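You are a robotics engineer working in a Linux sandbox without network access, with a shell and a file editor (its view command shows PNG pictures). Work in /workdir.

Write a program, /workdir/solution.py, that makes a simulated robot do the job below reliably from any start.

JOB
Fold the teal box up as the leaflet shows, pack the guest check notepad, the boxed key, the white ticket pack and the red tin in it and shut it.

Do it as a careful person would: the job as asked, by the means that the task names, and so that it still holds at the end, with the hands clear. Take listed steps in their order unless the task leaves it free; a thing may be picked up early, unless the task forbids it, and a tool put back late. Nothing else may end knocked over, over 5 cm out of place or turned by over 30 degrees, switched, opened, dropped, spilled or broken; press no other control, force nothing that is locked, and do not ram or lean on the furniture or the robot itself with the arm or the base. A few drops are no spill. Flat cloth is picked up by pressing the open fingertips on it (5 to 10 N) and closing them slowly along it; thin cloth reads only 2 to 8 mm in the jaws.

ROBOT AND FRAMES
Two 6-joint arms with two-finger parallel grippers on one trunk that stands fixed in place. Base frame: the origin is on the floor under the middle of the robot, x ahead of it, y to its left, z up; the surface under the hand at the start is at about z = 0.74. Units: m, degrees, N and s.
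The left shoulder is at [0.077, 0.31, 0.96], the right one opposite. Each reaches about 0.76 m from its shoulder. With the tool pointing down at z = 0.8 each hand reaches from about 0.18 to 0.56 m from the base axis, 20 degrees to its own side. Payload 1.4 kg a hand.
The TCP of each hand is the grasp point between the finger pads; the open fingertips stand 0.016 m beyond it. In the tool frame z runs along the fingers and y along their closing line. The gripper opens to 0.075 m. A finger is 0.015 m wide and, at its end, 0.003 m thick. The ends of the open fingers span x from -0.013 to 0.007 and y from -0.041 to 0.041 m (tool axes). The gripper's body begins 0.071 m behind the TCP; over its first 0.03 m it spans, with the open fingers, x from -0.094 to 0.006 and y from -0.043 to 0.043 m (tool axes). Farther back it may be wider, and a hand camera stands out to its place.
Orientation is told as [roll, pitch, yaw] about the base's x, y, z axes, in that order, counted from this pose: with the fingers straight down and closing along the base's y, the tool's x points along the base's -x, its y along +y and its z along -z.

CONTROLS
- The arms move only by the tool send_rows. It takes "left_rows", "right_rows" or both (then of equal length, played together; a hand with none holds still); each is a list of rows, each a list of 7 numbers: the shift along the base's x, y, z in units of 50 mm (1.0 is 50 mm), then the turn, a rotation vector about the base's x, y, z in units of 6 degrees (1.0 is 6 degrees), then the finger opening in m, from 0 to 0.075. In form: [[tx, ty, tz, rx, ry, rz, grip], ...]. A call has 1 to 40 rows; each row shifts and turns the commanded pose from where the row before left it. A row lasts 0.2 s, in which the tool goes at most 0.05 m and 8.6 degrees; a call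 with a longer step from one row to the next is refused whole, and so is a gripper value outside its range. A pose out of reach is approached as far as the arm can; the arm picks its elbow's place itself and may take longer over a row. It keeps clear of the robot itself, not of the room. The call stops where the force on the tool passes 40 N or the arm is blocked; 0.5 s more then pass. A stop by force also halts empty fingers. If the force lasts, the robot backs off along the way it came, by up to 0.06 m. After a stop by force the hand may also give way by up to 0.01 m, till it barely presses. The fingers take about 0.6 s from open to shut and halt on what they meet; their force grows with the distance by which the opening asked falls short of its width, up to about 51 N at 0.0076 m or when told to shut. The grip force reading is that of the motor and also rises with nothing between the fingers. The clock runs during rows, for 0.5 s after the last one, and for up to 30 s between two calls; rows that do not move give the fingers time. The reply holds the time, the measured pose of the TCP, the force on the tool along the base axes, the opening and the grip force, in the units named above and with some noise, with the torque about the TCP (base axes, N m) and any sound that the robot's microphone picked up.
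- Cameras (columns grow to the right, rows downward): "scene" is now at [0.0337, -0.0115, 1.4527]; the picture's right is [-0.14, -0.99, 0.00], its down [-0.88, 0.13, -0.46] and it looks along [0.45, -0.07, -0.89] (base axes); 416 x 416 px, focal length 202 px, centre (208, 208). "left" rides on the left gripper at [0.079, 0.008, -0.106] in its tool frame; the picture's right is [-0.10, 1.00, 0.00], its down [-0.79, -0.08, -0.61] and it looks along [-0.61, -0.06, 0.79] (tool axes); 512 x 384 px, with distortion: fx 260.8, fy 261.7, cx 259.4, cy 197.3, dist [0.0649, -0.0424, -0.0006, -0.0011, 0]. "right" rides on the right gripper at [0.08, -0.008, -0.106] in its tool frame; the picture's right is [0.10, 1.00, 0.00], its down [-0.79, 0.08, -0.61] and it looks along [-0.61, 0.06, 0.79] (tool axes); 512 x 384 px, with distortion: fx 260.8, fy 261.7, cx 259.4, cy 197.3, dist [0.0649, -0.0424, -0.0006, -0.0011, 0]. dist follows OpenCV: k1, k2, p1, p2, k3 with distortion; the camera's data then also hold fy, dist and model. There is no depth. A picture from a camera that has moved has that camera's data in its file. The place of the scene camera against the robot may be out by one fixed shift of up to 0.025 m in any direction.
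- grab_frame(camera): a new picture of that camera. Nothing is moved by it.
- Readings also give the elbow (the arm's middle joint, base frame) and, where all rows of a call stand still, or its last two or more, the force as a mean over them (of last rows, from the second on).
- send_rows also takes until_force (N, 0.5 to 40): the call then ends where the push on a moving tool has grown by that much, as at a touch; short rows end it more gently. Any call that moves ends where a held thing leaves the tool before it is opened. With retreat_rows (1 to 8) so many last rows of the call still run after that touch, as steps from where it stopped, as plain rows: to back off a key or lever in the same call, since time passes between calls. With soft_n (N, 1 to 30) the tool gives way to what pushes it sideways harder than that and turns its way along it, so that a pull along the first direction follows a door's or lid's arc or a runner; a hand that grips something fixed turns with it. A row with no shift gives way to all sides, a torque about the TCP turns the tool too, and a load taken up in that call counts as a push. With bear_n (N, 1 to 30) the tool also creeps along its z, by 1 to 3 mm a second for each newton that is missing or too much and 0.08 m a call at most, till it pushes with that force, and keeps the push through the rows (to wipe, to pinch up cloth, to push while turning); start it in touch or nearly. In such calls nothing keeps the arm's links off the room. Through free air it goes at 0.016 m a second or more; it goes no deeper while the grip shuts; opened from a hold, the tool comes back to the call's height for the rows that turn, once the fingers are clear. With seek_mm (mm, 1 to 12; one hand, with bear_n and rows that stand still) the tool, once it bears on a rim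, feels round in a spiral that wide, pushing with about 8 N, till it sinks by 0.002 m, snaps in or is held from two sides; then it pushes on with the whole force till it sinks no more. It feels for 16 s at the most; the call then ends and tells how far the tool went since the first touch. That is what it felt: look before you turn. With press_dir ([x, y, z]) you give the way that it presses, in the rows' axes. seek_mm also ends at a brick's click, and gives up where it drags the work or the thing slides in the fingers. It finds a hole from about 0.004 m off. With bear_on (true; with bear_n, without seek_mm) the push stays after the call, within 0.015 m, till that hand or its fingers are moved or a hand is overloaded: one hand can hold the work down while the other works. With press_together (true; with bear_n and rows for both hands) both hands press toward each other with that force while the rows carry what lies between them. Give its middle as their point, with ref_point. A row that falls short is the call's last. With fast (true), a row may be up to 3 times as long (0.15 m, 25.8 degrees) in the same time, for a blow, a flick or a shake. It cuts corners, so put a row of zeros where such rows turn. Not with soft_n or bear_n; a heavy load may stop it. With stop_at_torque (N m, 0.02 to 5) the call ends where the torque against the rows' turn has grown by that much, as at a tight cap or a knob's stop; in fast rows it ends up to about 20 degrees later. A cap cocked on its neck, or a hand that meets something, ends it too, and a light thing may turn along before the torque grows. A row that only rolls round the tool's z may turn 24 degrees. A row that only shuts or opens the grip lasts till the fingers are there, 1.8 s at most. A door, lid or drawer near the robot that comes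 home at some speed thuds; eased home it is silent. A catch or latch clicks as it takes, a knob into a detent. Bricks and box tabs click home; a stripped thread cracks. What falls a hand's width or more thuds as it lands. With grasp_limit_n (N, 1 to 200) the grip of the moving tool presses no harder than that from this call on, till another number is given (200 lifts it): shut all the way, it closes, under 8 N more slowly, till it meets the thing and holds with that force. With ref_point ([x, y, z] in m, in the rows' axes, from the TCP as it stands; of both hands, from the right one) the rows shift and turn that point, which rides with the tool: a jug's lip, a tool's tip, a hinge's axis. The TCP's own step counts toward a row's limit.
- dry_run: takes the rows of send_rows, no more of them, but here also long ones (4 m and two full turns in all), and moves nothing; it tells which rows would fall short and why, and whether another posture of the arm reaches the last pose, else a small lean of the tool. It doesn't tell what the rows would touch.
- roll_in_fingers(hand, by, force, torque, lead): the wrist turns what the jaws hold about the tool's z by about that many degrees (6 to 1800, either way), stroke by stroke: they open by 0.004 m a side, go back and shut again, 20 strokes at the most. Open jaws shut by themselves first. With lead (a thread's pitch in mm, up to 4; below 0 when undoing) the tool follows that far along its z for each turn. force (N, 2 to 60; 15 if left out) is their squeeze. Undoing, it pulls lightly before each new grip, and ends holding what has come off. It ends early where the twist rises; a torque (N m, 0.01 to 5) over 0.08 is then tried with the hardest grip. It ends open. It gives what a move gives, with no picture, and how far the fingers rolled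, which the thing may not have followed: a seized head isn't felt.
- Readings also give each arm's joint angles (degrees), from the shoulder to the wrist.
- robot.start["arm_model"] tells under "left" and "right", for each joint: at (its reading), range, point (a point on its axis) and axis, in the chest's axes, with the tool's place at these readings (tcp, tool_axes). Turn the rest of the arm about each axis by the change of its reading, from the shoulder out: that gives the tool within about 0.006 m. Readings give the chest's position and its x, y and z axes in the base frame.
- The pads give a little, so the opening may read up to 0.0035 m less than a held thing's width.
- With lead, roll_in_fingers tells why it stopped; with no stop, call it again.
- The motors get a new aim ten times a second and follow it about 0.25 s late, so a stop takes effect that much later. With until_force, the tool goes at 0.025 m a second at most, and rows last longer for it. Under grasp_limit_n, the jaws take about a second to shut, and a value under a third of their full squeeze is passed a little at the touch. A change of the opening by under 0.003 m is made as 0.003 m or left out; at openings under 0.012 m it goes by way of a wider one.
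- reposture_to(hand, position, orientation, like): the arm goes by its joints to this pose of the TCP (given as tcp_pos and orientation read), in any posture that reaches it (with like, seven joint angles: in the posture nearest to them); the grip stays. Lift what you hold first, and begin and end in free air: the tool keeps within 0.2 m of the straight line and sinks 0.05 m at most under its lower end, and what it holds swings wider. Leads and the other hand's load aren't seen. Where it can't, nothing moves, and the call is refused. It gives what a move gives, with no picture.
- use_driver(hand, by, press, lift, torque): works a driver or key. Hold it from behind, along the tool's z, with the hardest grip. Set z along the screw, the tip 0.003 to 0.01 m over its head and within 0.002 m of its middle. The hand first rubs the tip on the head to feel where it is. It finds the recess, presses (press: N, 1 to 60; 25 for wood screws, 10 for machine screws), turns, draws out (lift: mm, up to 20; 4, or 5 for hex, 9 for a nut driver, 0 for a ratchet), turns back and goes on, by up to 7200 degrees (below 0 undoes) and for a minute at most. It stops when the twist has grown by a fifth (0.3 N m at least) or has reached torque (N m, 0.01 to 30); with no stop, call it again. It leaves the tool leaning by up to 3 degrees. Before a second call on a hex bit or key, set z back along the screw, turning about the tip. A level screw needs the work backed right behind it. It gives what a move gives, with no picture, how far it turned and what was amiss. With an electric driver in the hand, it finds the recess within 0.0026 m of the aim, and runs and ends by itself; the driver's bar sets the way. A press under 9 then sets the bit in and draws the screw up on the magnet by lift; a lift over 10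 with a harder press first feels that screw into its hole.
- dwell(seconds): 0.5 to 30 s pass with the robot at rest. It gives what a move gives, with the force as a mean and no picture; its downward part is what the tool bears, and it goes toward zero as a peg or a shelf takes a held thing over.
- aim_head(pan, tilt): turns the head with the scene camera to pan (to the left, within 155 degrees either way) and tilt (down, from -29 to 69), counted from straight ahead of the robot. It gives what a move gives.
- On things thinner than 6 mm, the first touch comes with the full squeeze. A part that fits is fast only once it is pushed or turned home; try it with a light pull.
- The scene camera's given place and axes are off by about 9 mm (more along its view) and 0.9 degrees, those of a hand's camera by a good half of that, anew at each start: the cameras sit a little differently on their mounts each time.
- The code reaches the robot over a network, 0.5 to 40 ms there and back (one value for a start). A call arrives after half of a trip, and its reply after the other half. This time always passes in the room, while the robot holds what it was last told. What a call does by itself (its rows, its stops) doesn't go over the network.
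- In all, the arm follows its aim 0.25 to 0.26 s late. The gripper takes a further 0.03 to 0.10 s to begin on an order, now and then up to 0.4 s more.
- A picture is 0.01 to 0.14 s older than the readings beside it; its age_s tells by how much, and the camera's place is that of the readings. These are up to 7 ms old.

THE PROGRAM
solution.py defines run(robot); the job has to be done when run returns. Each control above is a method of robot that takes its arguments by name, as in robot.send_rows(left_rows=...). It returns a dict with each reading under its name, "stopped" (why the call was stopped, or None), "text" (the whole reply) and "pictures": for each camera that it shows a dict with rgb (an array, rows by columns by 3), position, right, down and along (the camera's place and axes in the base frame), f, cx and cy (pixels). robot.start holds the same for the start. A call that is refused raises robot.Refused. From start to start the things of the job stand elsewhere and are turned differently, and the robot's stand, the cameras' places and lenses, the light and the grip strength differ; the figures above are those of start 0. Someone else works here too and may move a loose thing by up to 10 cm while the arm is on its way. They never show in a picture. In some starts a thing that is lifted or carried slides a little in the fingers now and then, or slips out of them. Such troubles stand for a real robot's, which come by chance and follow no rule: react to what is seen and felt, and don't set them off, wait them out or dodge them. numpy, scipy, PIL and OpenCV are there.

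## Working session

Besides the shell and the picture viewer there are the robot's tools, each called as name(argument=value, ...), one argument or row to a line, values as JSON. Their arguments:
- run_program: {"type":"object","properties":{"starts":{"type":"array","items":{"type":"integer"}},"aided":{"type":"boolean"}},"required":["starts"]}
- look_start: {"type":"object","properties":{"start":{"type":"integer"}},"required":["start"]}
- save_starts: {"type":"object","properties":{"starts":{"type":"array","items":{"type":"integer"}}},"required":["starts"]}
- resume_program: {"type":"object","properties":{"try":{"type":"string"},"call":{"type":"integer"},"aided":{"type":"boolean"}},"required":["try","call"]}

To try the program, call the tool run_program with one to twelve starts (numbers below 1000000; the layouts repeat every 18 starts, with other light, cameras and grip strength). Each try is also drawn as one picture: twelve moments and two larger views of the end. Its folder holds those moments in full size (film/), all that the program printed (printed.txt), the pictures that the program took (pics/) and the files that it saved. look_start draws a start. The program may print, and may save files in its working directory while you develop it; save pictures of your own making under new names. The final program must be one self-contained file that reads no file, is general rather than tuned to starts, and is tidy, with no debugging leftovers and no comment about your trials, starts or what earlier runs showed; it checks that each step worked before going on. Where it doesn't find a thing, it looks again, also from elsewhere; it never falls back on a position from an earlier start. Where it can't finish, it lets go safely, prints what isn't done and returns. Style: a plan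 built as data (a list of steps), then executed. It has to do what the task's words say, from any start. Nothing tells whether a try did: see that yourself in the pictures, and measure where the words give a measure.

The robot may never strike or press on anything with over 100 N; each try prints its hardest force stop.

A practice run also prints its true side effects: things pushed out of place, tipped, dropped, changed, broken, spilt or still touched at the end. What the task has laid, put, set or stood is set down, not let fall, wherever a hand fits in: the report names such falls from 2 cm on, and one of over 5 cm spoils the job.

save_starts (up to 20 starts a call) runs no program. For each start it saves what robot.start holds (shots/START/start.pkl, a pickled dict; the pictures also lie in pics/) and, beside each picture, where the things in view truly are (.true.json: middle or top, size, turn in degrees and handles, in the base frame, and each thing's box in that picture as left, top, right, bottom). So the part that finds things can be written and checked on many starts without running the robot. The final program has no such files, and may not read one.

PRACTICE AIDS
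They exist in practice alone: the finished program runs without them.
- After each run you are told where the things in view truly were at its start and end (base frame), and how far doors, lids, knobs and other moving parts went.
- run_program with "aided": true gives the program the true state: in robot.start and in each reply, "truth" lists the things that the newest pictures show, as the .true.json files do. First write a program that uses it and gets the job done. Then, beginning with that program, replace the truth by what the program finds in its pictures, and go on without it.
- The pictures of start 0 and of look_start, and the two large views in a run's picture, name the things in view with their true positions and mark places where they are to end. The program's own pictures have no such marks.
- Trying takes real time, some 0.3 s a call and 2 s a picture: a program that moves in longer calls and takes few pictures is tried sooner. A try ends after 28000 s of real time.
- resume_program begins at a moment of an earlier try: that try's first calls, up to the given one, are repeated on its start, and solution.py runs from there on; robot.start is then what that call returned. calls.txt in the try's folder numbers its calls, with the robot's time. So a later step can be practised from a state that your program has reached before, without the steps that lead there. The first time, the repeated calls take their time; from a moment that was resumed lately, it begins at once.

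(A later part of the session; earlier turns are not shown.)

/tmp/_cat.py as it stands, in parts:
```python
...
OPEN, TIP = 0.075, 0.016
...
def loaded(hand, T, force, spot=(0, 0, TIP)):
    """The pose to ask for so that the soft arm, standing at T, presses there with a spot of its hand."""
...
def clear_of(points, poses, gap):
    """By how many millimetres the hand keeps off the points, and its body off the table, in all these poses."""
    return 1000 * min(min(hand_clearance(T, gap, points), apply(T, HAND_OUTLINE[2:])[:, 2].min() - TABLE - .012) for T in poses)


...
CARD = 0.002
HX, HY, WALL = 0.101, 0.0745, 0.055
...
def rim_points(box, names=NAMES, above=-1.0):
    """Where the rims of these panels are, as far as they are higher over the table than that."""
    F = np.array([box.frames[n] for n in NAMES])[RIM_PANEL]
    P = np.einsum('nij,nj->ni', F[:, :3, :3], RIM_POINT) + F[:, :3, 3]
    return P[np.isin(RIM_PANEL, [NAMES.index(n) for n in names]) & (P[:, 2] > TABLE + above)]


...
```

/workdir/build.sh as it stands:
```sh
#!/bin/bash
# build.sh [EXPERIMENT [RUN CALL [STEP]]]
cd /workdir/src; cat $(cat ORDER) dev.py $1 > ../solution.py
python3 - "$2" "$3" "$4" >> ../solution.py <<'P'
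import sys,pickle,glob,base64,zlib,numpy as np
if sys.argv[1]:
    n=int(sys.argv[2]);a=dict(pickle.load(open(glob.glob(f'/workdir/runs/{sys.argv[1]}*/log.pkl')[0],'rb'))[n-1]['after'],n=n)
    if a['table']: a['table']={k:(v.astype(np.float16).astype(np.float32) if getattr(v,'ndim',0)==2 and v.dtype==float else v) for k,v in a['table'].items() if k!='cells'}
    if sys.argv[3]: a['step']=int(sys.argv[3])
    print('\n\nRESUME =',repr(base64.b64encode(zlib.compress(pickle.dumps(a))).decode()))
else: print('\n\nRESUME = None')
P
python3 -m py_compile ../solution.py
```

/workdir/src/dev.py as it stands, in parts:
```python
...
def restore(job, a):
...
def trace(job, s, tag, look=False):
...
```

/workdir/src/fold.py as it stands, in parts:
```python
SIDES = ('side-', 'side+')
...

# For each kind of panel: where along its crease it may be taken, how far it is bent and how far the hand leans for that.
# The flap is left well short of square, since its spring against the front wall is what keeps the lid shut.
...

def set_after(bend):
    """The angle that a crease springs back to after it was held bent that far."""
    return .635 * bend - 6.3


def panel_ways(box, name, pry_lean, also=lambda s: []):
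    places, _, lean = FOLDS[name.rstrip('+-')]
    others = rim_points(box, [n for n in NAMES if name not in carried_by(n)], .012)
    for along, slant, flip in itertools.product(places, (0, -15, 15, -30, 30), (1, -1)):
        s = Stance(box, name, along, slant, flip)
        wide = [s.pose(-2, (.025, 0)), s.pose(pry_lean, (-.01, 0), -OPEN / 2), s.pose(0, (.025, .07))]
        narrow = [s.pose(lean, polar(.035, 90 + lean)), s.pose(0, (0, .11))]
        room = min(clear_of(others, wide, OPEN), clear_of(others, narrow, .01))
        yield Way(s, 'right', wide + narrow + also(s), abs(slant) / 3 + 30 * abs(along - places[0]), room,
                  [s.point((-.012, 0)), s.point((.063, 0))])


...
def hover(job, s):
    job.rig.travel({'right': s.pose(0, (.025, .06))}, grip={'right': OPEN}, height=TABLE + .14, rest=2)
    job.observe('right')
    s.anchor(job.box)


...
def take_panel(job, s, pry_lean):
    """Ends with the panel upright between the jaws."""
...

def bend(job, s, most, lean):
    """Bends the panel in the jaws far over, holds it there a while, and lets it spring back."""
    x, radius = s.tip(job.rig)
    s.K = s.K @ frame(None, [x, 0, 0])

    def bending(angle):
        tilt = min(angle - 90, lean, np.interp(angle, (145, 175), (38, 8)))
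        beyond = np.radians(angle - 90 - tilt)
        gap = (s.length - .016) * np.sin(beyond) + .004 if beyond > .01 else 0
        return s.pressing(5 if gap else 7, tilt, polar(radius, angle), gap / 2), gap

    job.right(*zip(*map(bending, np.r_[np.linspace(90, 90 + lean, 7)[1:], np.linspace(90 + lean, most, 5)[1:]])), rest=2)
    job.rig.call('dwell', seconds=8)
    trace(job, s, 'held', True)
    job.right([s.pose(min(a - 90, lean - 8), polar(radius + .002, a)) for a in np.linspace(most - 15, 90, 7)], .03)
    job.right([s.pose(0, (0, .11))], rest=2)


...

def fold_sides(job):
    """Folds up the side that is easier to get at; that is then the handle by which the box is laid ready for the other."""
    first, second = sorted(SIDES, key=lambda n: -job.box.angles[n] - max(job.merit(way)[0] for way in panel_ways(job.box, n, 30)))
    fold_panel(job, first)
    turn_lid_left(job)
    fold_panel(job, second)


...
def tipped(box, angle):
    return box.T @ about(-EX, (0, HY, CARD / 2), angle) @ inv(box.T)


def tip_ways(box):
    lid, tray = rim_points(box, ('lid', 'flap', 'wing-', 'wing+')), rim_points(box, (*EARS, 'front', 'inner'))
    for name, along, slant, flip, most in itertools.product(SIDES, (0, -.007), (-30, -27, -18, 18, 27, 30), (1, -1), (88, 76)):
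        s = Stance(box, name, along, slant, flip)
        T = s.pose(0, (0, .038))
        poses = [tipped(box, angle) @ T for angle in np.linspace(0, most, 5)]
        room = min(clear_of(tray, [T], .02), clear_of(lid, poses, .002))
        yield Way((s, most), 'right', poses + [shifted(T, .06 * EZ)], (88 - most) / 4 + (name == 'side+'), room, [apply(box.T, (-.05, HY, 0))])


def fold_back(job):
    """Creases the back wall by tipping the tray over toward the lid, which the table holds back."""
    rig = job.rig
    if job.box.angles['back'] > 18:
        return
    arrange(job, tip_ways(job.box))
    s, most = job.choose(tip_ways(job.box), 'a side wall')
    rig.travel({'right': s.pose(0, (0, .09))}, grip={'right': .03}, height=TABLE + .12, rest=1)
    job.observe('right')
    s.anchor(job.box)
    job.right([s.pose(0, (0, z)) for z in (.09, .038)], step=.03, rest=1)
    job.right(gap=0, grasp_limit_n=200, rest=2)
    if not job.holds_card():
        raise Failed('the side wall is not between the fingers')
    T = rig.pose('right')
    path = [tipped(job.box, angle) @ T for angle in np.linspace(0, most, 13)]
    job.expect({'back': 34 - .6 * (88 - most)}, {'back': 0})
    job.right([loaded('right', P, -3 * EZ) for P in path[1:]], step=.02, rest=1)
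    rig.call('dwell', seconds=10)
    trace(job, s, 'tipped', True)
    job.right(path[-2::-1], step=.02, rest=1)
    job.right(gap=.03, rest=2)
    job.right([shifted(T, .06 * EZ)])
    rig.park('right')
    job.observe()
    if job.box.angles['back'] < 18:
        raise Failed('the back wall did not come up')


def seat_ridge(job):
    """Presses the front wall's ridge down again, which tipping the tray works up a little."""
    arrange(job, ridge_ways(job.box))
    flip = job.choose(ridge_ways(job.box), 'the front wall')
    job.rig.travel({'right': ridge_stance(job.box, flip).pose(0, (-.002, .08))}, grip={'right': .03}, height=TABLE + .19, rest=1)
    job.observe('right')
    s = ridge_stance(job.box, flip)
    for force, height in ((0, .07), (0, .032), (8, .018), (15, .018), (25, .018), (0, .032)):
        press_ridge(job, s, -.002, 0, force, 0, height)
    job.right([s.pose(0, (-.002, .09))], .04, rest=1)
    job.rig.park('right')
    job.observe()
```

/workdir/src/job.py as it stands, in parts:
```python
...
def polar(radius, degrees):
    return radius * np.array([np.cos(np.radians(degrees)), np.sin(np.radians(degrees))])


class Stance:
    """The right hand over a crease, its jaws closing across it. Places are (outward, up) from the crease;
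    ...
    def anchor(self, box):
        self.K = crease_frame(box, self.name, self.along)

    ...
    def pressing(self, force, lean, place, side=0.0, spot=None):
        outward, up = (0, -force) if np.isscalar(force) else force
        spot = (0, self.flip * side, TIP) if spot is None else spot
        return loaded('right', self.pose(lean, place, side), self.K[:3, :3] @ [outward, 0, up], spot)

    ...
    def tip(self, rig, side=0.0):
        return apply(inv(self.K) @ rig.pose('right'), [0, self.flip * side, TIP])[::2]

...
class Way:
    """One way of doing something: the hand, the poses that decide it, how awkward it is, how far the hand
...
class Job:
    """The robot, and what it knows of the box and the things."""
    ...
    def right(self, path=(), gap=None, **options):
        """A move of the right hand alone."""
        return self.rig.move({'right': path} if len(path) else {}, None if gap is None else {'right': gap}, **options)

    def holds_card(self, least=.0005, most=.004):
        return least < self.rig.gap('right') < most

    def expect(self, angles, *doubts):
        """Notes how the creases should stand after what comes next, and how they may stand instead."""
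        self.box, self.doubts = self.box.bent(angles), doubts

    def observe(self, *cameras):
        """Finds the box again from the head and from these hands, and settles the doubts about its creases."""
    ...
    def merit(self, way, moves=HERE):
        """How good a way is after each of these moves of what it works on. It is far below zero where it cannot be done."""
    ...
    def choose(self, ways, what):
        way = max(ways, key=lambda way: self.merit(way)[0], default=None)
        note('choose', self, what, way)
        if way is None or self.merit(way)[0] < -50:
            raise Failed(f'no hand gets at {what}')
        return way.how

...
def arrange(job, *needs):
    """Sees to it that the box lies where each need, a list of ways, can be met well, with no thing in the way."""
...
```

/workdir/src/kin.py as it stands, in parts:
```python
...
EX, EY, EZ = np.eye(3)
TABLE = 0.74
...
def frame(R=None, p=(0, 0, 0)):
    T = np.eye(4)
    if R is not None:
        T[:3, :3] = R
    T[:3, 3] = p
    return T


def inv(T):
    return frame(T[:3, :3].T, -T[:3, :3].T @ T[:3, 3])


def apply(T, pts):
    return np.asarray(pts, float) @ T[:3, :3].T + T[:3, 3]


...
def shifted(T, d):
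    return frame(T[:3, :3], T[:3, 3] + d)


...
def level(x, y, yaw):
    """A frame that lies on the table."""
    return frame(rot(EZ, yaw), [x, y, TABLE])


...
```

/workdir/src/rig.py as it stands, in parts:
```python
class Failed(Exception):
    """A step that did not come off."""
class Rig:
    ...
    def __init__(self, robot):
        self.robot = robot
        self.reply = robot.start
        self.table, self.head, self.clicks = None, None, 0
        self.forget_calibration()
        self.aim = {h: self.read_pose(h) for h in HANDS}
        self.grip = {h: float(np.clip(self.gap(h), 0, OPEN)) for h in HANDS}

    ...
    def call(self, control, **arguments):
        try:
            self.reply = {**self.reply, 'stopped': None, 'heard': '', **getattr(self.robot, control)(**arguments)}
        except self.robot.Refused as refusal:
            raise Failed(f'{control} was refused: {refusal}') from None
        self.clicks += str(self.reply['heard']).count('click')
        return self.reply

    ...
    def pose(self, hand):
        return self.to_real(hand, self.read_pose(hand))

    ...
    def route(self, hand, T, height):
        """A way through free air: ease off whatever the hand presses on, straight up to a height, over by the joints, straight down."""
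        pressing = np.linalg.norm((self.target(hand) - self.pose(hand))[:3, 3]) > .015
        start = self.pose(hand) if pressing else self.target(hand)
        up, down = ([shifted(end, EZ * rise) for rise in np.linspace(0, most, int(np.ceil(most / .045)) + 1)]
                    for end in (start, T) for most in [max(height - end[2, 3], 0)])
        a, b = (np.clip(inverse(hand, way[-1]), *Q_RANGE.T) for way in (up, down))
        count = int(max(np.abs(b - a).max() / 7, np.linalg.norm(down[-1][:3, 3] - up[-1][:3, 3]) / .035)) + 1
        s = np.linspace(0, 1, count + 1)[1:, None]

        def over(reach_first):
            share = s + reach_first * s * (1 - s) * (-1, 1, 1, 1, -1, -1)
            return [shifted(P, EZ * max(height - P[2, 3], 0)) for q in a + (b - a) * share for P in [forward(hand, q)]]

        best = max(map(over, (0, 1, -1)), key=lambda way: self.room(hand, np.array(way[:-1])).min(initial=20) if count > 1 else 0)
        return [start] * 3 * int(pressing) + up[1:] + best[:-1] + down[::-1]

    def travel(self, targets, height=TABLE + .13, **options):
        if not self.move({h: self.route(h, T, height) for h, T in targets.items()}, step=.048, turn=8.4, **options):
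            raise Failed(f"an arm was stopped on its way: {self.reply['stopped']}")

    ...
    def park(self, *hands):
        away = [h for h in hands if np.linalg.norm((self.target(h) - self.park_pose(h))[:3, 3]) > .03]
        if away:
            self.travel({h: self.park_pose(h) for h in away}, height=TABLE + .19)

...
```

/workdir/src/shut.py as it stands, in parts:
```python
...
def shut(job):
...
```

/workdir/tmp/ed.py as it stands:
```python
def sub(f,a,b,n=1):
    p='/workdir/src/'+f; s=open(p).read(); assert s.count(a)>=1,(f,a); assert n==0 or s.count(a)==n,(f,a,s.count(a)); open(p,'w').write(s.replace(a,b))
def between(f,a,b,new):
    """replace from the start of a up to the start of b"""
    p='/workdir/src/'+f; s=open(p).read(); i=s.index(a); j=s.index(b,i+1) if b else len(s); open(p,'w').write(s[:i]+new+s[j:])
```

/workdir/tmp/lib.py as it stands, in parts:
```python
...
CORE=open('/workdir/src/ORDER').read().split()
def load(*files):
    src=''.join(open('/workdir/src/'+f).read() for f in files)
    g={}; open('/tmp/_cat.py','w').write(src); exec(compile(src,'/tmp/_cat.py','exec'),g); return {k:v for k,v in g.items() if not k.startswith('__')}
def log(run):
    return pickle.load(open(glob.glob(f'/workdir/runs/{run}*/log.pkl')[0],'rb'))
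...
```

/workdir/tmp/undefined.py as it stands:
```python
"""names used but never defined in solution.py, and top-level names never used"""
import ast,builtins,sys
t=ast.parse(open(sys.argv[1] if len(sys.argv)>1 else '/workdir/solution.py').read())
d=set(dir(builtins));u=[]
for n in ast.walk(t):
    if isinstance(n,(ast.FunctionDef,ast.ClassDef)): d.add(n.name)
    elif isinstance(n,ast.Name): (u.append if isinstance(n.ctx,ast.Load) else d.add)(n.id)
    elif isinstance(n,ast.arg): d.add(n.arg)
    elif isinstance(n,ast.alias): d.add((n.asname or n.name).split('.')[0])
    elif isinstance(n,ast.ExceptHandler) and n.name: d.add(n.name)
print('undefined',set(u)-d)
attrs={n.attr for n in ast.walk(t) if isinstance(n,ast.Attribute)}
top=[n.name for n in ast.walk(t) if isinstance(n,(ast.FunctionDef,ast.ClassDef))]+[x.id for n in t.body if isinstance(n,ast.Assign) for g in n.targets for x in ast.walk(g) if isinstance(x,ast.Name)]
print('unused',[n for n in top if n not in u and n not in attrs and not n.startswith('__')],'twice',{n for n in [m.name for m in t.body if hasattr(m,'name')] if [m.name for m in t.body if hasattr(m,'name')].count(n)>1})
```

```bash
cd /workdir; cat > tmp/d.sh <<'E'
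#!/bin/bash
# d.sh RUN [FROM [TO]] : the dev log, shortened
awk -v a=${2:-0} -v b=${3:-99999} '{n=substr($1,2)+0; if (substr($1,1,1)!="#" || (n>=a && n<=b)) print}' /workdir/runs/$1*/dev.txt | cut -c1-${W:-200} | grep -v "^#[0-9]* *\(side\|inner\|front\|wing\|flap\)[-+]* \(press\|pinch\)"
E
chmod +x tmp/d.sh; tmp/d.sh 058 | grep -v "spot.*scene\|see.*shares \[0.[6-9][0-9]*\] "
```

```text
#341 STEP 6 fold up the second wing t=593
#341  arrange fold_panel (0.538,-0.340,41) worth 9.6 best 12.0 (0.530,-0.340,35) gain -0.2
#341  choose the wing+ right wing+ along 0.215 slant 0 flip -1 cost 0.0 room 30 merit 12.0
#349    wing+ leant [-14  -1  42  16] lean 16.5 gap 58.3 10.4 F [ 0  0 21] 0.54 
#350    wing+ leant [-9  1 30 21] lean 27.9 gap 44.0 0.0 F [-1  0 16] 0.21 
#361    wing+ climbed [-3 36 -2 36] lean -0.8 gap 0.9 51.3 F [-1  0  7] 0.07 front ear-:90 wing+:89 front ear+:90 (0.537,-0.340,42)
#364    wing+ held [-52   3 -36  13] lean 31.7 gap 18.0 0.0 F [0 1 5] -0.02 front ear-:90 wing+:104 front ear+:90 (0.537,-0.340,42)
#368   see right (0.532,-0.355,49) shares [0.74, 0.94, 0.75] err [2 2 0] wing+:89>55/55 front ear+:83>83/90
#368 FAILED the wing+ did not stay up
#372  arrange fold_panel (0.533,-0.356,49) worth 9.2 best 12.0 (0.515,-0.340,45) gain 0.0
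#372  slide right side- along 0.000 slant 0 flip -1 cost 0.0 room 99 (0.533,-0.356,49) -> (0.515,-0.340,45)
#382  arrange fold_panel (0.517,-0.342,45) worth 12.0 best 12.0 (0.515,-0.340,45) gain -2.5
#382  choose the wing+ right wing+ along 0.215 slant 0 flip 1 cost 0.0 room 30 merit 12.0
#391    wing+ climbed [-1 27  0 27] lean -0.3 gap 1.2 51.0 F [ 1 -1 -1] 0.04 front ear-:90 wing+:89 front ear+:90 (0.509,-0.339,44)
#394    wing+ held [-38   3 -22  13] lean 33.4 gap 18.3 0.1 F [0 0 3] -0.03 front ear-:90 wing+:110 front ear+:90 (0.506,-0.349,49)
#398   see right (0.507,-0.352,48) shares [0.81, 0.85, 0.78] err [3 1 0] wing+:89>57/58 front ear+:83>83/90
#398 FAILED the wing+ did not stay up
#402  arrange fold_panel (0.506,-0.354,49) worth 11.4 best 12.0 (0.500,-0.340,45) gain -2.1
#402  choose the wing+ right wing+ along 0.215 slant 0 flip 1 cost 0.0 room 30 merit 12.0
#411    wing+ climbed [-2 27 -1 27] lean -0.3 gap 1.2 50.6 F [1 0 0] 0.06 front ear-:90 wing+:89 front ear+:90 (0.502,-0.353,48)
#414    wing+ held [-38   3 -22  13] lean 33.3 gap 18.9 0.0 F [1 0 3] -0.05 front ear-:90 wing+:105 front ear+:90 (0.501,-0.364,55)
#418   see right (0.503,-0.363,54) shares [0.79, 0.86, 0.78] err [3 0 0] wing+:89>60/61 front ear+:83>83/90
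#418 FAILED the wing+ did not stay up
#422  arrange fold_panel (0.503,-0.365,54) worth 9.4 best 12.0 (0.500,-0.360,40) gain -0.2
#422  choose the wing+ right wing+ along 0.215 slant 0 flip 1 cost 0.0 room 30 merit 12.0
#431    wing+ climbed [ 1 30  2 30] lean 0.0 gap 1.2 51.1 F [0 1 0] 0.01 front ear-:90 wing+:90 front ear+:90 (0.500,-0.363,53)
#434    wing+ held [-43   3 -27  13] lean 32.7 gap 18.9 0.3 F [1 1 1] -0.10 front ear-:90 wing+:153 front ear+:90 (0.501,-0.364,54)
#438   see right (0.500,-0.365,55) shares [0.81, 0.77, 0.76] err [3 0 0] wing+:89>90/91 front ear+:83>83/90
#438 STEP 7 fold up the flap t=754
#438  arrange fold_panel (0.500,-0.365,55) worth -5.5 best 12.0 (0.500,-0.360,35) gain 14.6
#438  slide right side- along 0.000 slant 0 flip -1 cost 0.0 room 99 (0.500,-0.365,55) -> (0.500,-0.360,35)
#448  arrange fold_panel (0.501,-0.361,35) worth 12.0 best 12.0 (0.500,-0.360,35) gain -2.5
#448  choose the flap right flap along 0.000 slant 0 flip 1 cost 0.0 room 16 merit 12.0
#456    flap leant [-12   1  44  18] lean 16.7 gap 58.6 7.2 F [ 2  0 20] 0.61 
#457    flap leant [-10   2  37  27] lean 28.9 gap 52.7 4.9 F [ 2  1 20] 0.51 
#468    flap climbed [-4 37 -3 37] lean -1.2 gap 0.9 50.2 F [0 0 6] 0.13 flap:88 front ear-:90 front ear+:90 (0.500,-0.365,34)
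#471    flap held [-12  36 -11  36] lean 15.0 gap 0.9 51.1 F [1 1 6] 0.03 flap:105 front ear-:90 front ear+:90 (0.503,-0.365,35)
#475   see right (0.510,-0.376,35) shares [0.75, 0.46, 0.46] err [1 3 0] flap:61>62/61 front ear+:83>83/90
#475 STEP 8 fold up the back wall t=809
#475  arrange fold_back (0.510,-0.376,35) worth -1.7 best 12.0 (0.455,-0.340,-5) gain 10.0
#475  slide right side- along 0.000 slant 0 flip -1 cost 0.0 room 99 (0.510,-0.376,35) -> (0.455,-0.340,-5)
#485  arrange fold_back (0.459,-0.341,-5) worth 11.9 best 12.0 (0.455,-0.340,-5) gain -2.5
#485  choose a side wall right side- along 0.000 slant -30 flip 1 cost 3.0 room 18 merit 8.9
#493    side- tipped [-4 87 -3 87] lean -0.8 gap 0.9 51.0 F [0 0 6] 0.01 front:54 inner:65 back:72 back ear-:88 front ear+:90 back ear+:88 (0.465,-0.281,-7)
#498   see (0.458,-0.338,-6) shares [0.7, 0.7] err [-2  0 -1] front:90>90/51 inner:92>94/65 back:27>21/72
#498 STEP 9 seat the front wall t=861
#498  arrange seat_ridge (0.458,-0.338,-6) worth -105.3 best 12.0 (0.395,-0.300,-5) gain 114.2
#498  slide right side- along 0.000 slant 0 flip 1 cost 0.0 room 99 (0.458,-0.338,-6) -> (0.395,-0.300,-5)
#508  arrange seat_ridge (0.399,-0.301,-6) worth 11.8 best 12.0 (0.395,-0.300,-5) gain -2.3
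#508  choose the front wall right -1 cost 0.0 room 99 merit 8.8
#511   see right (0.400,-0.299,-6) shares [0.58] err [0 3 0] front:90>91/51 top:88>88/44 inner:92>92/65 back:27>20/19
#513    front heel 0 [-16  74  15  74] lean -0.0 gap 30.1 0.1 F [1 0 0] -0.00 front:51 top:44 inner:65 back:19 (0.400,-0.302,-6)
#515    front heel 0 [-21  61   9  61] lean -1.4 gap 30.1 0.0 F [-1  2 11] 0.16 front:56 top:42 inner:75 back:16 front ear-:94 front ear+:95 (0.400,-0.302,-6)
#517    front heel 8 [-22  59   8  58] lean -1.6 gap 30.1 0.6 F [ 0  6 24] 0.30 front:58 top:31 inner:86 back:16 front ear-:102 front ear+:103 (0.400,-0.302,-6)
#519    front heel 15 [-23  58   7  57] lean -2.0 gap 30.1 0.6 F [ 1  8 29] 0.35 front:60 top:28 back:15 front ear-:112 front ear+:113 (0.400,-0.302,-6)
#521    front heel 25 [-25  54   5  53] lean -2.3 gap 30.1 0.6 F [ 0 10 36] 0.16 front:61 top:28 back:14 front ear-:120 front ear+:120 (0.399,-0.302,-6)
#523    front heel 0 [-24  60   6  59] lean -2.2 gap 30.1 0.8 F [ 0  5 11] 0.14 front:60 top:32 inner:84 back:14 front ear-:119 front ear+:120 (0.399,-0.302,-6)
#526 STEP 10 lay the box ready for packing t=896
#526  arrange lay_ready (0.395,-0.291,-5) worth 12.0 best 12.0 (0.395,-0.300,-5) gain -2.6
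#526 STEP 11 pack the guest check notepad t=896
#528  carry guest check notepad left 20 cost 4.0 room 99 merit 11.1 (0.531,0.175,18) -> (0.495,0.040,-30)
#530   spot guest check notepad left (0.537,0.175,18) 1.24 (0.303,-0.345,0) 0.25 true (0.528,0.173,-161) z 0.740
#540   spot guest check notepad left (0.493,0.042,150) 1.22 (0.419,-0.259,105) 0.50 true (0.492,0.041,151) z 0.740
#540  carry guest check notepad right 30 cost 9.2 room 99 merit -4.6 (0.493,0.042,150) -> (0.398,-0.258,175)
#543   spot guest check notepad right (0.509,0.040,150) 1.21 (0.423,-0.231,114) 0.50 true (0.492,0.041,151) z 0.740
#553   spot guest check notepad right (0.434,-0.230,81) 0.48 (0.401,-0.255,174) 1.61 true (0.399,-0.259,174) z 0.742
#553 STEP 12 pack the boxed key t=945
#556   see (0.395,-0.287,-5) shares [0.58] err [-2 12  2] front:90>91/50 top:88>86/41 inner:92>90/74 back:27>21/13 back ear-:83>84/72
#556  carry boxed key right 30 cost 6.0 room 99 merit 6.0 (0.384,0.142,78) -> (0.392,-0.312,-5)
#558   spot boxed key right (0.388,0.152,78) 1.50 (0.301,-0.341,0) 0.25 true (0.387,0.143,-102) z 0.740
#568   spot boxed key right (0.320,-0.392,93) 0.18 (0.391,-0.313,174) 1.12 true (0.396,-0.313,175) z 0.742
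#568 STEP 13 pack the white ticket pack t=972
#571   see (0.393,-0.289,-6) shares [0.55] err [-4 10  1] front:90>90/45 top:88>87/42 inner:92>91/74 back:27>19/11 back ear-:83>83/72
#571  choose the white ticket pack left 35 cost 7.0 room 30 merit 4.2
#573   spot white ticket pack left (0.642,0.145,111) 1.36 (0.299,-0.341,0) 0.25 true (0.638,0.146,110) z 0.740
#579  carry white ticket pack left 0 cost 0.0 room 99 merit 36.3 (0.504,0.223,108) -> (0.370,0.115,120)
#581   spot white ticket pack left (0.504,0.227,108) 1.59 (0.311,-0.219,93) 0.33 true (0.500,0.225,110) z 0.740
#591   spot white ticket pack left (0.370,0.115,120) 1.61 (0.379,-0.225,72) 0.25 true (0.369,0.113,121) z 0.740
#591  carry white ticket pack right -10 cost 2.0 room 99 merit 9.6 (0.370,0.115,120) -> (0.390,-0.314,174)
#594   spot white ticket pack right (0.374,0.115,123) 1.55 (0.345,-0.263,138) 0.40 true (0.369,0.113,121) z 0.740
#604   spot white ticket pack right (0.470,-0.364,174) 0.30 (0.391,-0.313,177) 0.78 true (0.392,-0.316,174) z 0.758
#604 STEP 14 pack the red tin t=1039
#607   see (0.395,-0.286,-4) shares [0.44] err [-2 14  3] front:90>90/45 top:88>87/42 inner:92>90/74 back:27>20/11 back ear-:83>84/72
#607  carry red tin left 0 cost 0.0 room 99 merit 36.4 (0.408,0.250,0) -> (0.345,0.115,-90)
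#609   spot red tin left (0.412,0.256,0) 1.48 (0.303,-0.342,0) 0.25 true (0.411,0.254,173) z 0.740
#619   spot red tin left (0.345,0.115,0) 1.61 (0.303,-0.342,0) 0.25 true (0.343,0.112,83) z 0.740
#619  carry red tin right -10 cost 2.0 room 99 merit 10.0 (0.345,0.115,0) -> (0.397,-0.253,-4)
#622   spot red tin right (0.349,0.115,0) 1.59 (0.335,-0.220,0) 0.39 true (0.343,0.112,83) z 0.740
#632   spot red tin right (0.317,-0.173,0) 0.01 (0.399,-0.254,0) 1.27 true (0.398,-0.256,80) z 0.758
#632 STEP 15 shut the lid t=1091
#632  choose the lid right front along 0.000 slant 15 flip -1 cost 3.0 room 99 merit 9.0
#635    front pushed [-42 117  33 123] lean 4.9 gap 74.7 0.0 F [1 0 1] -0.01 front:45 top:42 inner:74 back:11 lid:-3 back ear-:72 (0.396,-0.300,-7)
#635  choose the back wall left  cost 0.0 room 99 merit 12.0
#639    front tuck [-44 113  10 113] lean -0.1 gap 53.6 0.0 F [0 0 0] -0.00 front:45 top:42 inner:74 back:9 lid:-1 back ear-:72 (0.371,-0.352,7)
#641    front tuck [-47 112   6 103] lean -9.6 gap 53.6 0.0 F [-1 -1  0] 0.02 front:45 top:42 inner:74 back:9 lid:-1 back ear-:72 (0.371,-0.352,7)
#643    front tuck [-52 111  -4  93] lean -20.4 gap 50.8 0.0 F [-1 -1  1] -0.01 front:45 top:42 inner:74 back:9 lid:-1 back ear-:72 (0.371,-0.352,7)
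#645    front tuck [-55 108 -19  91] lean -25.8 gap 39.7 0.0 F [ 0 -1  0] 0.01 front:45 top:42 inner:74 back:9 lid:-1 back ear-:72 (0.371,-0.352,7)
#647    front tuck [-55 106 -26  91] lean -27.0 gap 31.9 0.0 F [0 0 0] 0.02 front:45 top:42 inner:74 back:9 lid:-1 back ear-:72 (0.371,-0.352,7)
#649    front tuck [-49  92 -22  75] lean -31.5 gap 31.9 0.1 F [0 0 1] -0.04 front:45 top:42 inner:74 back:9 lid:-1 back ear-:72 (0.371,-0.352,7)
#651    front tuck [-45  78 -17  63] lean -28.6 gap 31.9 0.1 F [0 0 0] 0.01 front:45 top:42 inner:74 back:9 lid:-1 back ear-:72 (0.371,-0.352,7)
#653    front tuck [-45  76   2  69] lean -8.5 gap 48.0 0.1 F [ 1  2 -1] 0.00 front:45 top:42 inner:74 back:9 lid:-1 back ear-:72 (0.371,-0.352,7)
#655    front tuck [-46  76  19  87] lean 9.6 gap 66.0 0.0 F [ 1  1 -1] 0.00 front:45 top:42 inner:74 back:9 lid:-1 back ear-:72 (0.371,-0.352,7)
#658    front lowered [-45  59  20  72] lean 11.6 gap 66.0 0.1 F [1 0 1] 0.04 front:45 top:42 inner:74 back:9 lid:-1 back ear-:72 (0.371,-0.352,6)
#664   see right (0.343,-0.243,-11) shares [0.12, 0.08, 0.15, 0.07] err [-16 111 -17] front:90>90/45 top:88>88/42 inner:92>92/74 back:84>85/9 lid:60>60/-2 flap:61>26/62 back ear-:83>83/72
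#664   see right (0.355,-0.170,20) shares [0.14, 0.09, 0.14, 0.2] err [  3 183  14] front:90>90/45 top:88>88/42 inner:92>92/74 back:84>90/9 lid:60>90/-2 flap:61>88/62 back ear-:83>82/72
#664 FAILED the box does not look as it should
#668   see (0.388,-0.344,1) shares [0.33, 0.24, 0.18, 0.26] err [19  6 -5] front:90>90/45 top:88>88/42 inner:92>92/74 back:84>87/9 lid:60>66/-2 flap:61>65/62 back ear-:83>83/72
#668   see (0.338,-0.155,7) shares [0.3, 0.23, 0.22, 0.31] err [-11 200   1] front:90>90/45 top:88>88/42 inner:92>92/74 back:84>86/9 lid:60>63/-2 flap:61>59/62 back ear-:83>83/72
#668 FAILED the box does not look as it should
#669   see (0.389,-0.341,3) shares [0.28, 0.19, 0.21, 0.25] err [19  9 -3] front:90>90/45 top:88>88/42 inner:92>92/74 back:84>83/9 lid:60>65/-2 flap:61>66/62 back ear-:83>83/72
#669   see (0.337,-0.155,7) shares [0.3, 0.18, 0.22, 0.31] err [-12 200   1] front:90>90/45 top:88>88/42 inner:92>92/74 back:84>86/9 lid:60>62/-2 flap:61>59/62 back ear-:83>83/72
#669 FAILED the box does not look as it should
#670   see (0.343,-0.230,-16) shares [0.15, 0.17, 0.18, 0.14] err [-15 124 -22] front:90>90/45 top:88>88/42 inner:92>92/74 back:84>91/9 lid:60>63/-2 flap:61>61/62 back ear-:83>83/72
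#670   see (0.339,-0.155,7) shares [0.31, 0.16, 0.23, 0.32] err [-11 199   1] front:90>90/45 top:88>88/42 inner:92>92/74 back:84>86/9 lid:60>62/-2 flap:61>60/62 back ear-:83>83/72
#670 FAILED the box does not look as it should
#670 STOPPED the box does not look as it should
#670 END t=1171 None
```

```bash
cd /workdir && python3 - <<'E'
import sys; sys.path.insert(0,'tmp')
from ed import *
between('fold.py',"# For each kind of panel","def set_after",'''# For each kind of panel: where along its crease it may be taken, and how far the hand leans over with it.
# The flap is left well short of square, since its spring against the front wall is what keeps the lid shut.
FOLDS = {'side': ((0, -.02, .02), 32), 'inner': ((0, -.015, .015, -.034, .034), 0),
         'wing': ((.215, .205, .225), 32), 'flap': ((0, .02, -.02, .04), 16)}
PIN = np.array([-.033, CARD / 2])
SWEEP = [(0, .056), (0, .05), (8, .046), (16, .042), (24, .038), (30, .033), (35, .028), (38, .023), (38, .018)]


''')
sub('fold.py',"    places, _, lean = FOLDS[name.rstrip('+-')]\n","    places, lean = FOLDS[name.rstrip('+-')]\n")
sub('fold.py',"""        room = min(clear_of(others, wide, OPEN), clear_of(others, narrow, .01))
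""","""        if lean > 20:
            wide.append(s.pose(0, PIN, -OPEN / 2))
            narrow.append(s.pose(SWEEP[-1][0], PIN, -SWEEP[-1][1] / 2))
        room = min(clear_of(others, wide, OPEN), clear_of(others, narrow, .018))
""")
between('fold.py',"def bend(job","def fold_sides",'''def bend(job, s, lean, seconds):
    """Leans over with the panel in the jaws, holds it there a while, and lets it spring back."""
    x, radius = s.tip(job.rig)
    s.K = s.K @ frame(None, [x, 0, 0])
    job.right([s.pressing(6, tilt, polar(radius, 90 + tilt)) for tilt in np.linspace(0, lean, 6)[1:]], rest=2)
    job.rig.call('dwell', seconds=seconds)
    trace(job, s, 'held', True)
    job.right([s.pose(tilt, polar(radius, 90 + tilt)) for tilt in np.linspace(lean, 0, 5)[1:]])
    job.right([s.pose(0, polar(radius, angle)) for angle in (86, 80)], .03, rest=1)
    job.right([s.pose(0, (.01, .08))], rest=2)


def overbend(job, s):
    """One fingertip pins the card down while the other sweeps the panel over, so far that it springs back to square."""
    leans, gaps = zip(*SWEEP)
    job.right([s.pose(0, PIN + (0, up), -OPEN / 2) for up in (.07, .01)], OPEN, step=.025)
    job.right([s.pose(0, PIN, -OPEN / 2)], step=.006, rest=1)
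    path = [s.pressing(14, lean, PIN, -gap / 2) for lean, gap in ((-1, OPEN), (0, .065), *SWEEP)]
    job.right(path[:1], step=.02, rest=1)
    trace(job, s, 'pinned')
    job.right(path[1:], (.065, *gaps), turn=8.4, rest=2, grasp_limit_n=200)
    job.rig.call('dwell', seconds=8)
    trace(job, s, 'swept', True)
    job.right(path[-2:2:-1], gaps[-2:0:-1], turn=8.4)
    job.right([s.pose(0, PIN + (0, up), -gaps[1] / 2) for up in (0, .01, .09)], step=.025, rest=2)


def fold_panel(job, name):
    """Folds up a side, a wing or the flap."""
    _, lean = FOLDS[name.rstrip('+-')]
    bent = set_after(90 + lean)
    wanted = 89 if lean > 20 else bent
    if job.box.angles[name] > wanted - 12:
        return
    if any(job.box.angles[side] > 60 for side in SIDES):
        arrange(job, panel_ways(job.box, name, 30))
    job.rig.park('left')
    s = job.choose(panel_ways(job.box, name, 30), f'the {name}')
    if job.box.angles[name] < 55:
        take_panel(job, s, 30)
        job.expect({name: bent}, {name: bent - 25}, {name: 15})
        bend(job, s, lean, 8 if wanted == bent else 1)
    hover(job, s)
    if wanted > bent and job.box.angles[name] >= 55:
        job.expect({name: wanted}, {name: wanted - 22})
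        overbend(job, s)
        job.observe('right')
    if job.box.angles[name] <= wanted - 12:
        raise Failed(f'the {name} did not stay up')


''')
sub('fold.py',"s.pose(0, (.025, .06))}, grip={'right': OPEN}, height=TABLE + .14, rest=2)","s.pose(0, (.025, .07))}, grip={'right': OPEN}, height=TABLE + .14, rest=2)")
between('fold.py',"def tip_ways","def seat_ridge",'''def tip_ways(box):
    lid = rim_points(box, ('lid', 'flap', 'wing-', 'wing+'))
    for slant, flip, most in itertools.product((0, -15, 15), (1, -1), (85, 75)):
        s = Stance(box, 'front', 0, slant, flip)
        T = s.pose(0, (-.002, .032))
        poses = [tipped(box, angle) @ T for angle in np.linspace(0, most, 5)]
        yield Way((s, most), 'right', poses + [shifted(T, .06 * EZ)], (85 - most) / 3 + abs(slant) / 5, clear_of(lid, poses, .006),
                  [apply(box.T, (x, HY, 0)) for x in (-.05, .05)])


def fold_back(job):
    """Creases the back wall by tipping the tray over toward the lid, which the table holds back."""
    rig = job.rig
    if job.box.angles['back'] > 18:
        return
    arrange(job, tip_ways(job.box))
    s, most = job.choose(tip_ways(job.box), 'the front wall')
    rig.travel({'right': s.pose(0, (-.002, .09))}, grip={'right': .035}, height=TABLE + .12, rest=1)
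    job.observe('right')
    s.anchor(job.box)
    job.right([s.pose(0, (-.002, z)) for z in (.09, .032)], step=.03, rest=1)
    job.right(gap=0, grasp_limit_n=200, rest=2)
    if not job.holds_card(.003, .009):
        raise Failed('the front wall is not between the fingers')
    T = rig.pose('right')
    path = [tipped(job.box, angle) @ T for angle in np.linspace(0, most, 13)]
    job.expect({'back': .55 * most - 14}, {'back': 0})
    for k in range(1, 13, 3):
        job.right([loaded('right', P, -1.5 * EZ) for P in path[k:k + 3]], step=.02, rest=1)
        trace(job, s, 'tipping', True)
    rig.call('dwell', seconds=10)
    trace(job, s, 'tipped', True)
    job.right(path[-2::-1], step=.02, rest=1)
    trace(job, s, 'back', True)
    job.right(gap=.03, rest=2)
    job.right([shifted(T, .06 * EZ)])
    rig.park('right')
    job.observe()
    if job.box.angles['back'] < 18:
        raise Failed('the back wall did not come up')


''')
sub('rig.py','''        up, down = ([shifted(end''','''        height = min(height, max(start[2, 3], T[2, 3])) if np.linalg.norm((T - start)[:2, 3]) < .04 else height
        up, down = ([shifted(end''')
E
cat > tmp/lib2.py <<'E'
import sys,os; sys.path.insert(0,'/workdir/tmp')
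from lib import *
import numpy as np
os.chdir('/tmp'); G=load(*CORE,'dev.py'); os.chdir('/workdir'); globals().update(G)
g=G['Job'].__init__.__globals__; g['OUT']=sys.stdout
def job_at(run,n,L=None):
    r=(L or log(run))[n-1]
    class R:
        start=r;Refused=KeyError
        def grab_frame(s,camera): return r
    job=Job(R()); restore(job,r['after']); return job
def worth_map(job,*needs,yaws=range(-30,61,15)):
    origin=inv(job.box.T); needs=[[w for w in n if w.room>0] for n in needs]
    xs=np.arange(.28,.56,.02); ys=np.arange(-.46,-.15,.04)
    print('     '+' | '.join(f'yaw {y:<4d}'.ljust(3*len(ys)-1) for y in yaws))
    for x in xs[::-1]:
        row=[]
        for yaw in yaws:
            P=np.array([level(x,y,yaw) for y in ys]); m=np.min([np.max([job.merit(w,P@origin) for w in n],0) for n in needs],0)
            row.append(' '.join(' .' if v<-50 else f'{max(v,-9):2.0f}' for v in m))
        print(f'{x:.2f} '+' | '.join(row))
E
cat > tmp/q.py <<'E'
from lib2 import *
job=job_at('058',475); job.rig.table.front=.2; job.rig.table.low[:]=1; job.rig.table.tall[:]=1; job.things={}
worth_map(job,tip_ways(job.box))
E
python3 tmp/q.py
```

```text
     yaw -30                 | yaw -15                 | yaw 0                   | yaw 15                  | yaw 30                  | yaw 45                  | yaw 60                 
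0.56  .  .  .  .  .  .  .  . |  .  .  .  .  .  .  .  . |  . -5  .  .  .  .  .  . |  .  .  .  1  2 -6  .  . |  .  .  .  .  . -8 -6  . |  .  . -7 -9  .  .  .  . |  .  .  .  .  . -5 -9  .
0.54  .  .  .  .  .  .  .  . |  .  .  .  .  .  .  .  . | -2  3 -9  .  .  .  .  . |  . -3  2  4  5 -3  .  . |  .  .  .  4  4  3  3  3 |  . -3 -3 -6  . -5 -3 -9 |  .  .  . -2  2 -2 -6  .
0.52  .  .  .  .  .  .  .  . |  .  .  .  .  .  .  .  . |  3  6 -4  .  .  .  .  . | -1  4  5  6  6 -2  .  . | -7 -2  6  7  5  6  6  5 | -9  2  0  1  6  7  7  5 |  .  . -4 -1  2  0 -1 -4
0.50  .  .  .  .  .  .  .  . |  .  .  .  .  .  .  .  . |  6  6  0  .  .  .  .  . |  7  6  6  6  6 -2  .  . | -2  7  8  9  6  6  6  6 | -1  2  3  4  9  9  9  6 |  . -5  1  4  3  4  4  7
0.48  .  .  .  .  .  .  .  . |  .  .  .  .  .  .  .  . |  6  6  1  .  .  .  .  . |  9  6  6  6  6 -4  .  . |  3  7  9  7  6  6  6  6 |  3  4  5  6  9  9  7  6 | -6 -2 -0  4  6  6  6  9
0.46  .  .  .  .  .  .  .  . |  .  .  .  .  .  .  .  . |  6  6  2  .  .  .  .  . |  9  6  6  6  6 -6  .  . |  6  6  9  8  9  6  6  6 |  3  6 10  8  9  8  8  7 | -2  4  7  8  8 10  7  9
0.44  .  .  .  .  .  .  .  . |  .  .  .  .  .  .  .  . |  6  6  2  .  .  .  .  . |  8  9  6  6  6  .  .  . |  9  8  9  9  9  6  6  5 |  6  8 12  9  9  9  9  8 | -1  2  6  9 10  9  9  9
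0.42  .  .  .  .  .  .  .  . |  .  .  .  .  .  .  .  . |  6  6  2  .  .  .  .  . |  9  9  6  6  6  .  .  . | 10  9  9  9  9  6  6 -0 |  9  9  9  9  9  9  9  6 |  3  6  5  7  8  9  9  9
0.40  .  .  .  .  .  .  .  . | -4  .  .  .  .  .  .  . |  6  6  1  .  .  .  .  . |  9  9  6  6  4  .  .  . |  9  9  9  9  7  6  6 -4 |  5  7  6  6  9  9  9  6 | -1  3 -1  1  3  6  9  9
0.38  .  .  .  .  .  .  .  . | -2  .  .  .  .  .  .  . |  6  6  1  .  .  .  .  . |  9  9  6  6  1  .  .  . |  8  7  9  9  6  6  5  . |  2  1  2  6  6  9  8  6 | -6 -3  . -6 -2  5  8  9
0.36  .  .  .  .  .  .  .  . | -0  .  .  .  .  .  .  . |  6  6  0  .  .  .  .  . |  9  9  5  6 -1  .  .  . |  5  6  3  9  3  6  0  . | -3 -6 -4  1  1  9  5  4 |  .  .  .  .  .  1  3  6
0.34  .  .  .  .  .  .  .  . |  1  .  .  .  .  .  .  . |  6  6 -1  .  .  .  .  . |  7  9  3  2 -3  .  .  . | -1  1  0  4  1  3 -4  . |  .  .  . -4 -2  5  2  0 |  .  .  .  .  . -3 -0  2
0.32  .  .  .  .  .  .  .  . |  2  .  .  .  .  .  .  . |  6  3 -1  .  .  .  .  . |  3  3  2 -3 -5  .  .  . |  . -5 -0 -1 -1 -2  .  . |  .  .  .  . -3  1 -3 -3 |  .  .  .  .  . -6 -5 -2
0.30  .  .  .  .  .  .  .  . |  3  .  .  .  .  .  .  . |  7 -3 -3  .  .  .  .  . |  2 -3  0  .  .  .  .  . |  .  . -4  . -2  .  .  . |  .  .  .  . -4  .  .  . |  .  .  .  .  .  .  .  .
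0.28  .  .  .  .  .  .  .  . |  1  .  .  .  .  .  .  . |  4 -3  .  .  .  .  .  . | -4 -5  .  .  .  .  .  . |  .  .  .  .  .  .  .  . |  .  .  .  .  .  .  .  . |  .  .  .  .  .  .  .  .
```

```bash
cd /workdir && ./build.sh "" 057 341 && python3 tmp/undefined.py
```

```text
undefined set()
unused ['run', 'run'] twice {'run'}
```

resume_program(
  try="057_start0",
  call=341,
  aided=true,
)

```text
start 0: the program ran to its end; ended at 1070 s after 278 calls; force stops 0; side effects: none; picture: runs/059_start0/film.png
truly, at the start (base frame, m): teal box middle [0.442, -0.293, 0.741], turned -3.0 degrees; guest check notepad middle [0.525, 0.176, 0.748], turned 109.0 degrees; teal box inside top [0.442, -0.292, 0.742], turned -3.0 degrees; boxed key middle [0.41, 0.143, 0.748], turned -101.0 degrees; white ticket pack middle [0.635, 0.149, 0.748], turned 20.0 degrees; red tin middle [0.408, 0.257, 0.748], turned 173.0 degrees; teal box left back ear middle [0.318, -0.186, 0.741], turned to 0.0 degrees (shut 90.0, open 0.0); teal box left lid wing middle [0.332, -0.084, 0.741], turned to 0.0 degrees (shut 90.0, open 0.0); teal box left side middle [0.313, -0.288, 0.741], turned to 0.0 degrees (shut 90.0, open 0.0); teal box back wall middle [0.446, -0.191, 0.741], turned to -0.0 degrees (shut 90.0, open 0.0); teal box lid middle [0.451, -0.093, 0.741], turned to 0.0 degrees (shut 90.0, open 0.0); teal box left front ear middle [0.309, -0.389, 0.741], turned to -0.0 degrees (shut 90.0, open 0.0); teal box lid flap middle [0.455, 0.001, 0.741], turned to -0.0 degrees (shut 90.0, open 0.0); teal box front wall middle [0.437, -0.396, 0.741], turned to -0.0 degrees (shut 90.0, open 0.0); teal box right back ear middle [0.575, -0.198, 0.741], turned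 to 0.0 degrees (shut 90.0, open 0.0); teal box right lid wing middle [0.57, -0.095, 0.741], turned to 0.0 degrees (shut 90.0, open 0.0)
truly, at the end (base frame, m): guest check notepad middle [0.387, -0.307, 0.75], turned 122.0 degrees; boxed key middle [0.425, -0.354, 0.75], turned -149.0 degrees; white ticket pack middle [0.42, -0.356, 0.766], turned 121.0 degrees; red tin middle [0.392, -0.306, 0.766], turned 174.0 degrees; teal box left lid wing middle [0.326, -0.382, 0.775], turned to 90.8 degrees (shut 90.0, open 0.0); teal box left side middle [0.324, -0.386, 0.769], turned to 89.3 degrees (shut 90.0, open 0.0); teal box lid middle [0.407, -0.328, 0.796], turned to 92.0 degrees (shut 90.0, open 0.0); teal box wall top middle [0.448, -0.395, 0.796], turned to 86.4 degrees (shut 90.0, open 0.0); teal box lid flap middle [0.445, -0.39, 0.773], turned to 87.9 degrees (shut 90.0, open 0.0); teal box inner wall middle [0.446, -0.392, 0.769], turned to 92.9 degrees (shut 90.0, open 0.0); teal box front wall middle [0.449, -0.397, 0.769], turned to 89.5 degrees (shut 90.0, open 0.0); teal box back wall middle [0.371, -0.268, 0.769], turned to 87.8 degrees (shut 90.0, open 0.0); short divider middle [0.366, -0.625, 0.755], turned -90.0 degrees; short divider middle [0.4, -0.625, 0.755], turned -90.0 degrees; divider rest middle [0.4, -0.625, 0.746], turned -90.0 degrees; long divider middle [0.434, -0.625, 0.755], turned -90.0 degrees
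truly, parts that move: teal box left back ear turns from 90 (shut) to 0 (open) degrees: 0 at the start, 0 to 90 on the way, 89.5 at the end; teal box left lid wing turns from 90 (shut) to 0 (open) degrees: 0 at the start, 0 to 91.2 on the way, 90.8 at the end; teal box left side turns from 90 (shut) to 0 (open) degrees: 0 at the start, 0 to 89.6 on the way, 89.3 at the end; teal box back wall turns from 90 (shut) to 0 (open) degrees: -0 at the start, -0.6 to 90.4 on the way, 87.8 at the end; teal box lid turns from 90 (shut) to 0 (open) degrees: 0 at the start, 0 to 92 on the way, 92 at the end; teal box left front ear turns from 90 (shut) to 0 (open) degrees: -0 at the start, -0 to 89.6 on the way, 89.6 at the end; teal box lid flap turns from 90 (shut) to 0 (open) degrees: -0 at the start, -0 to 105.1 on the way, 87.9 at the end; teal box front wall turns from 90 (shut) to 0 (open) degrees: -0 at the start, -0 to 90.4 on the way, 89.5 at the end
done 619
```

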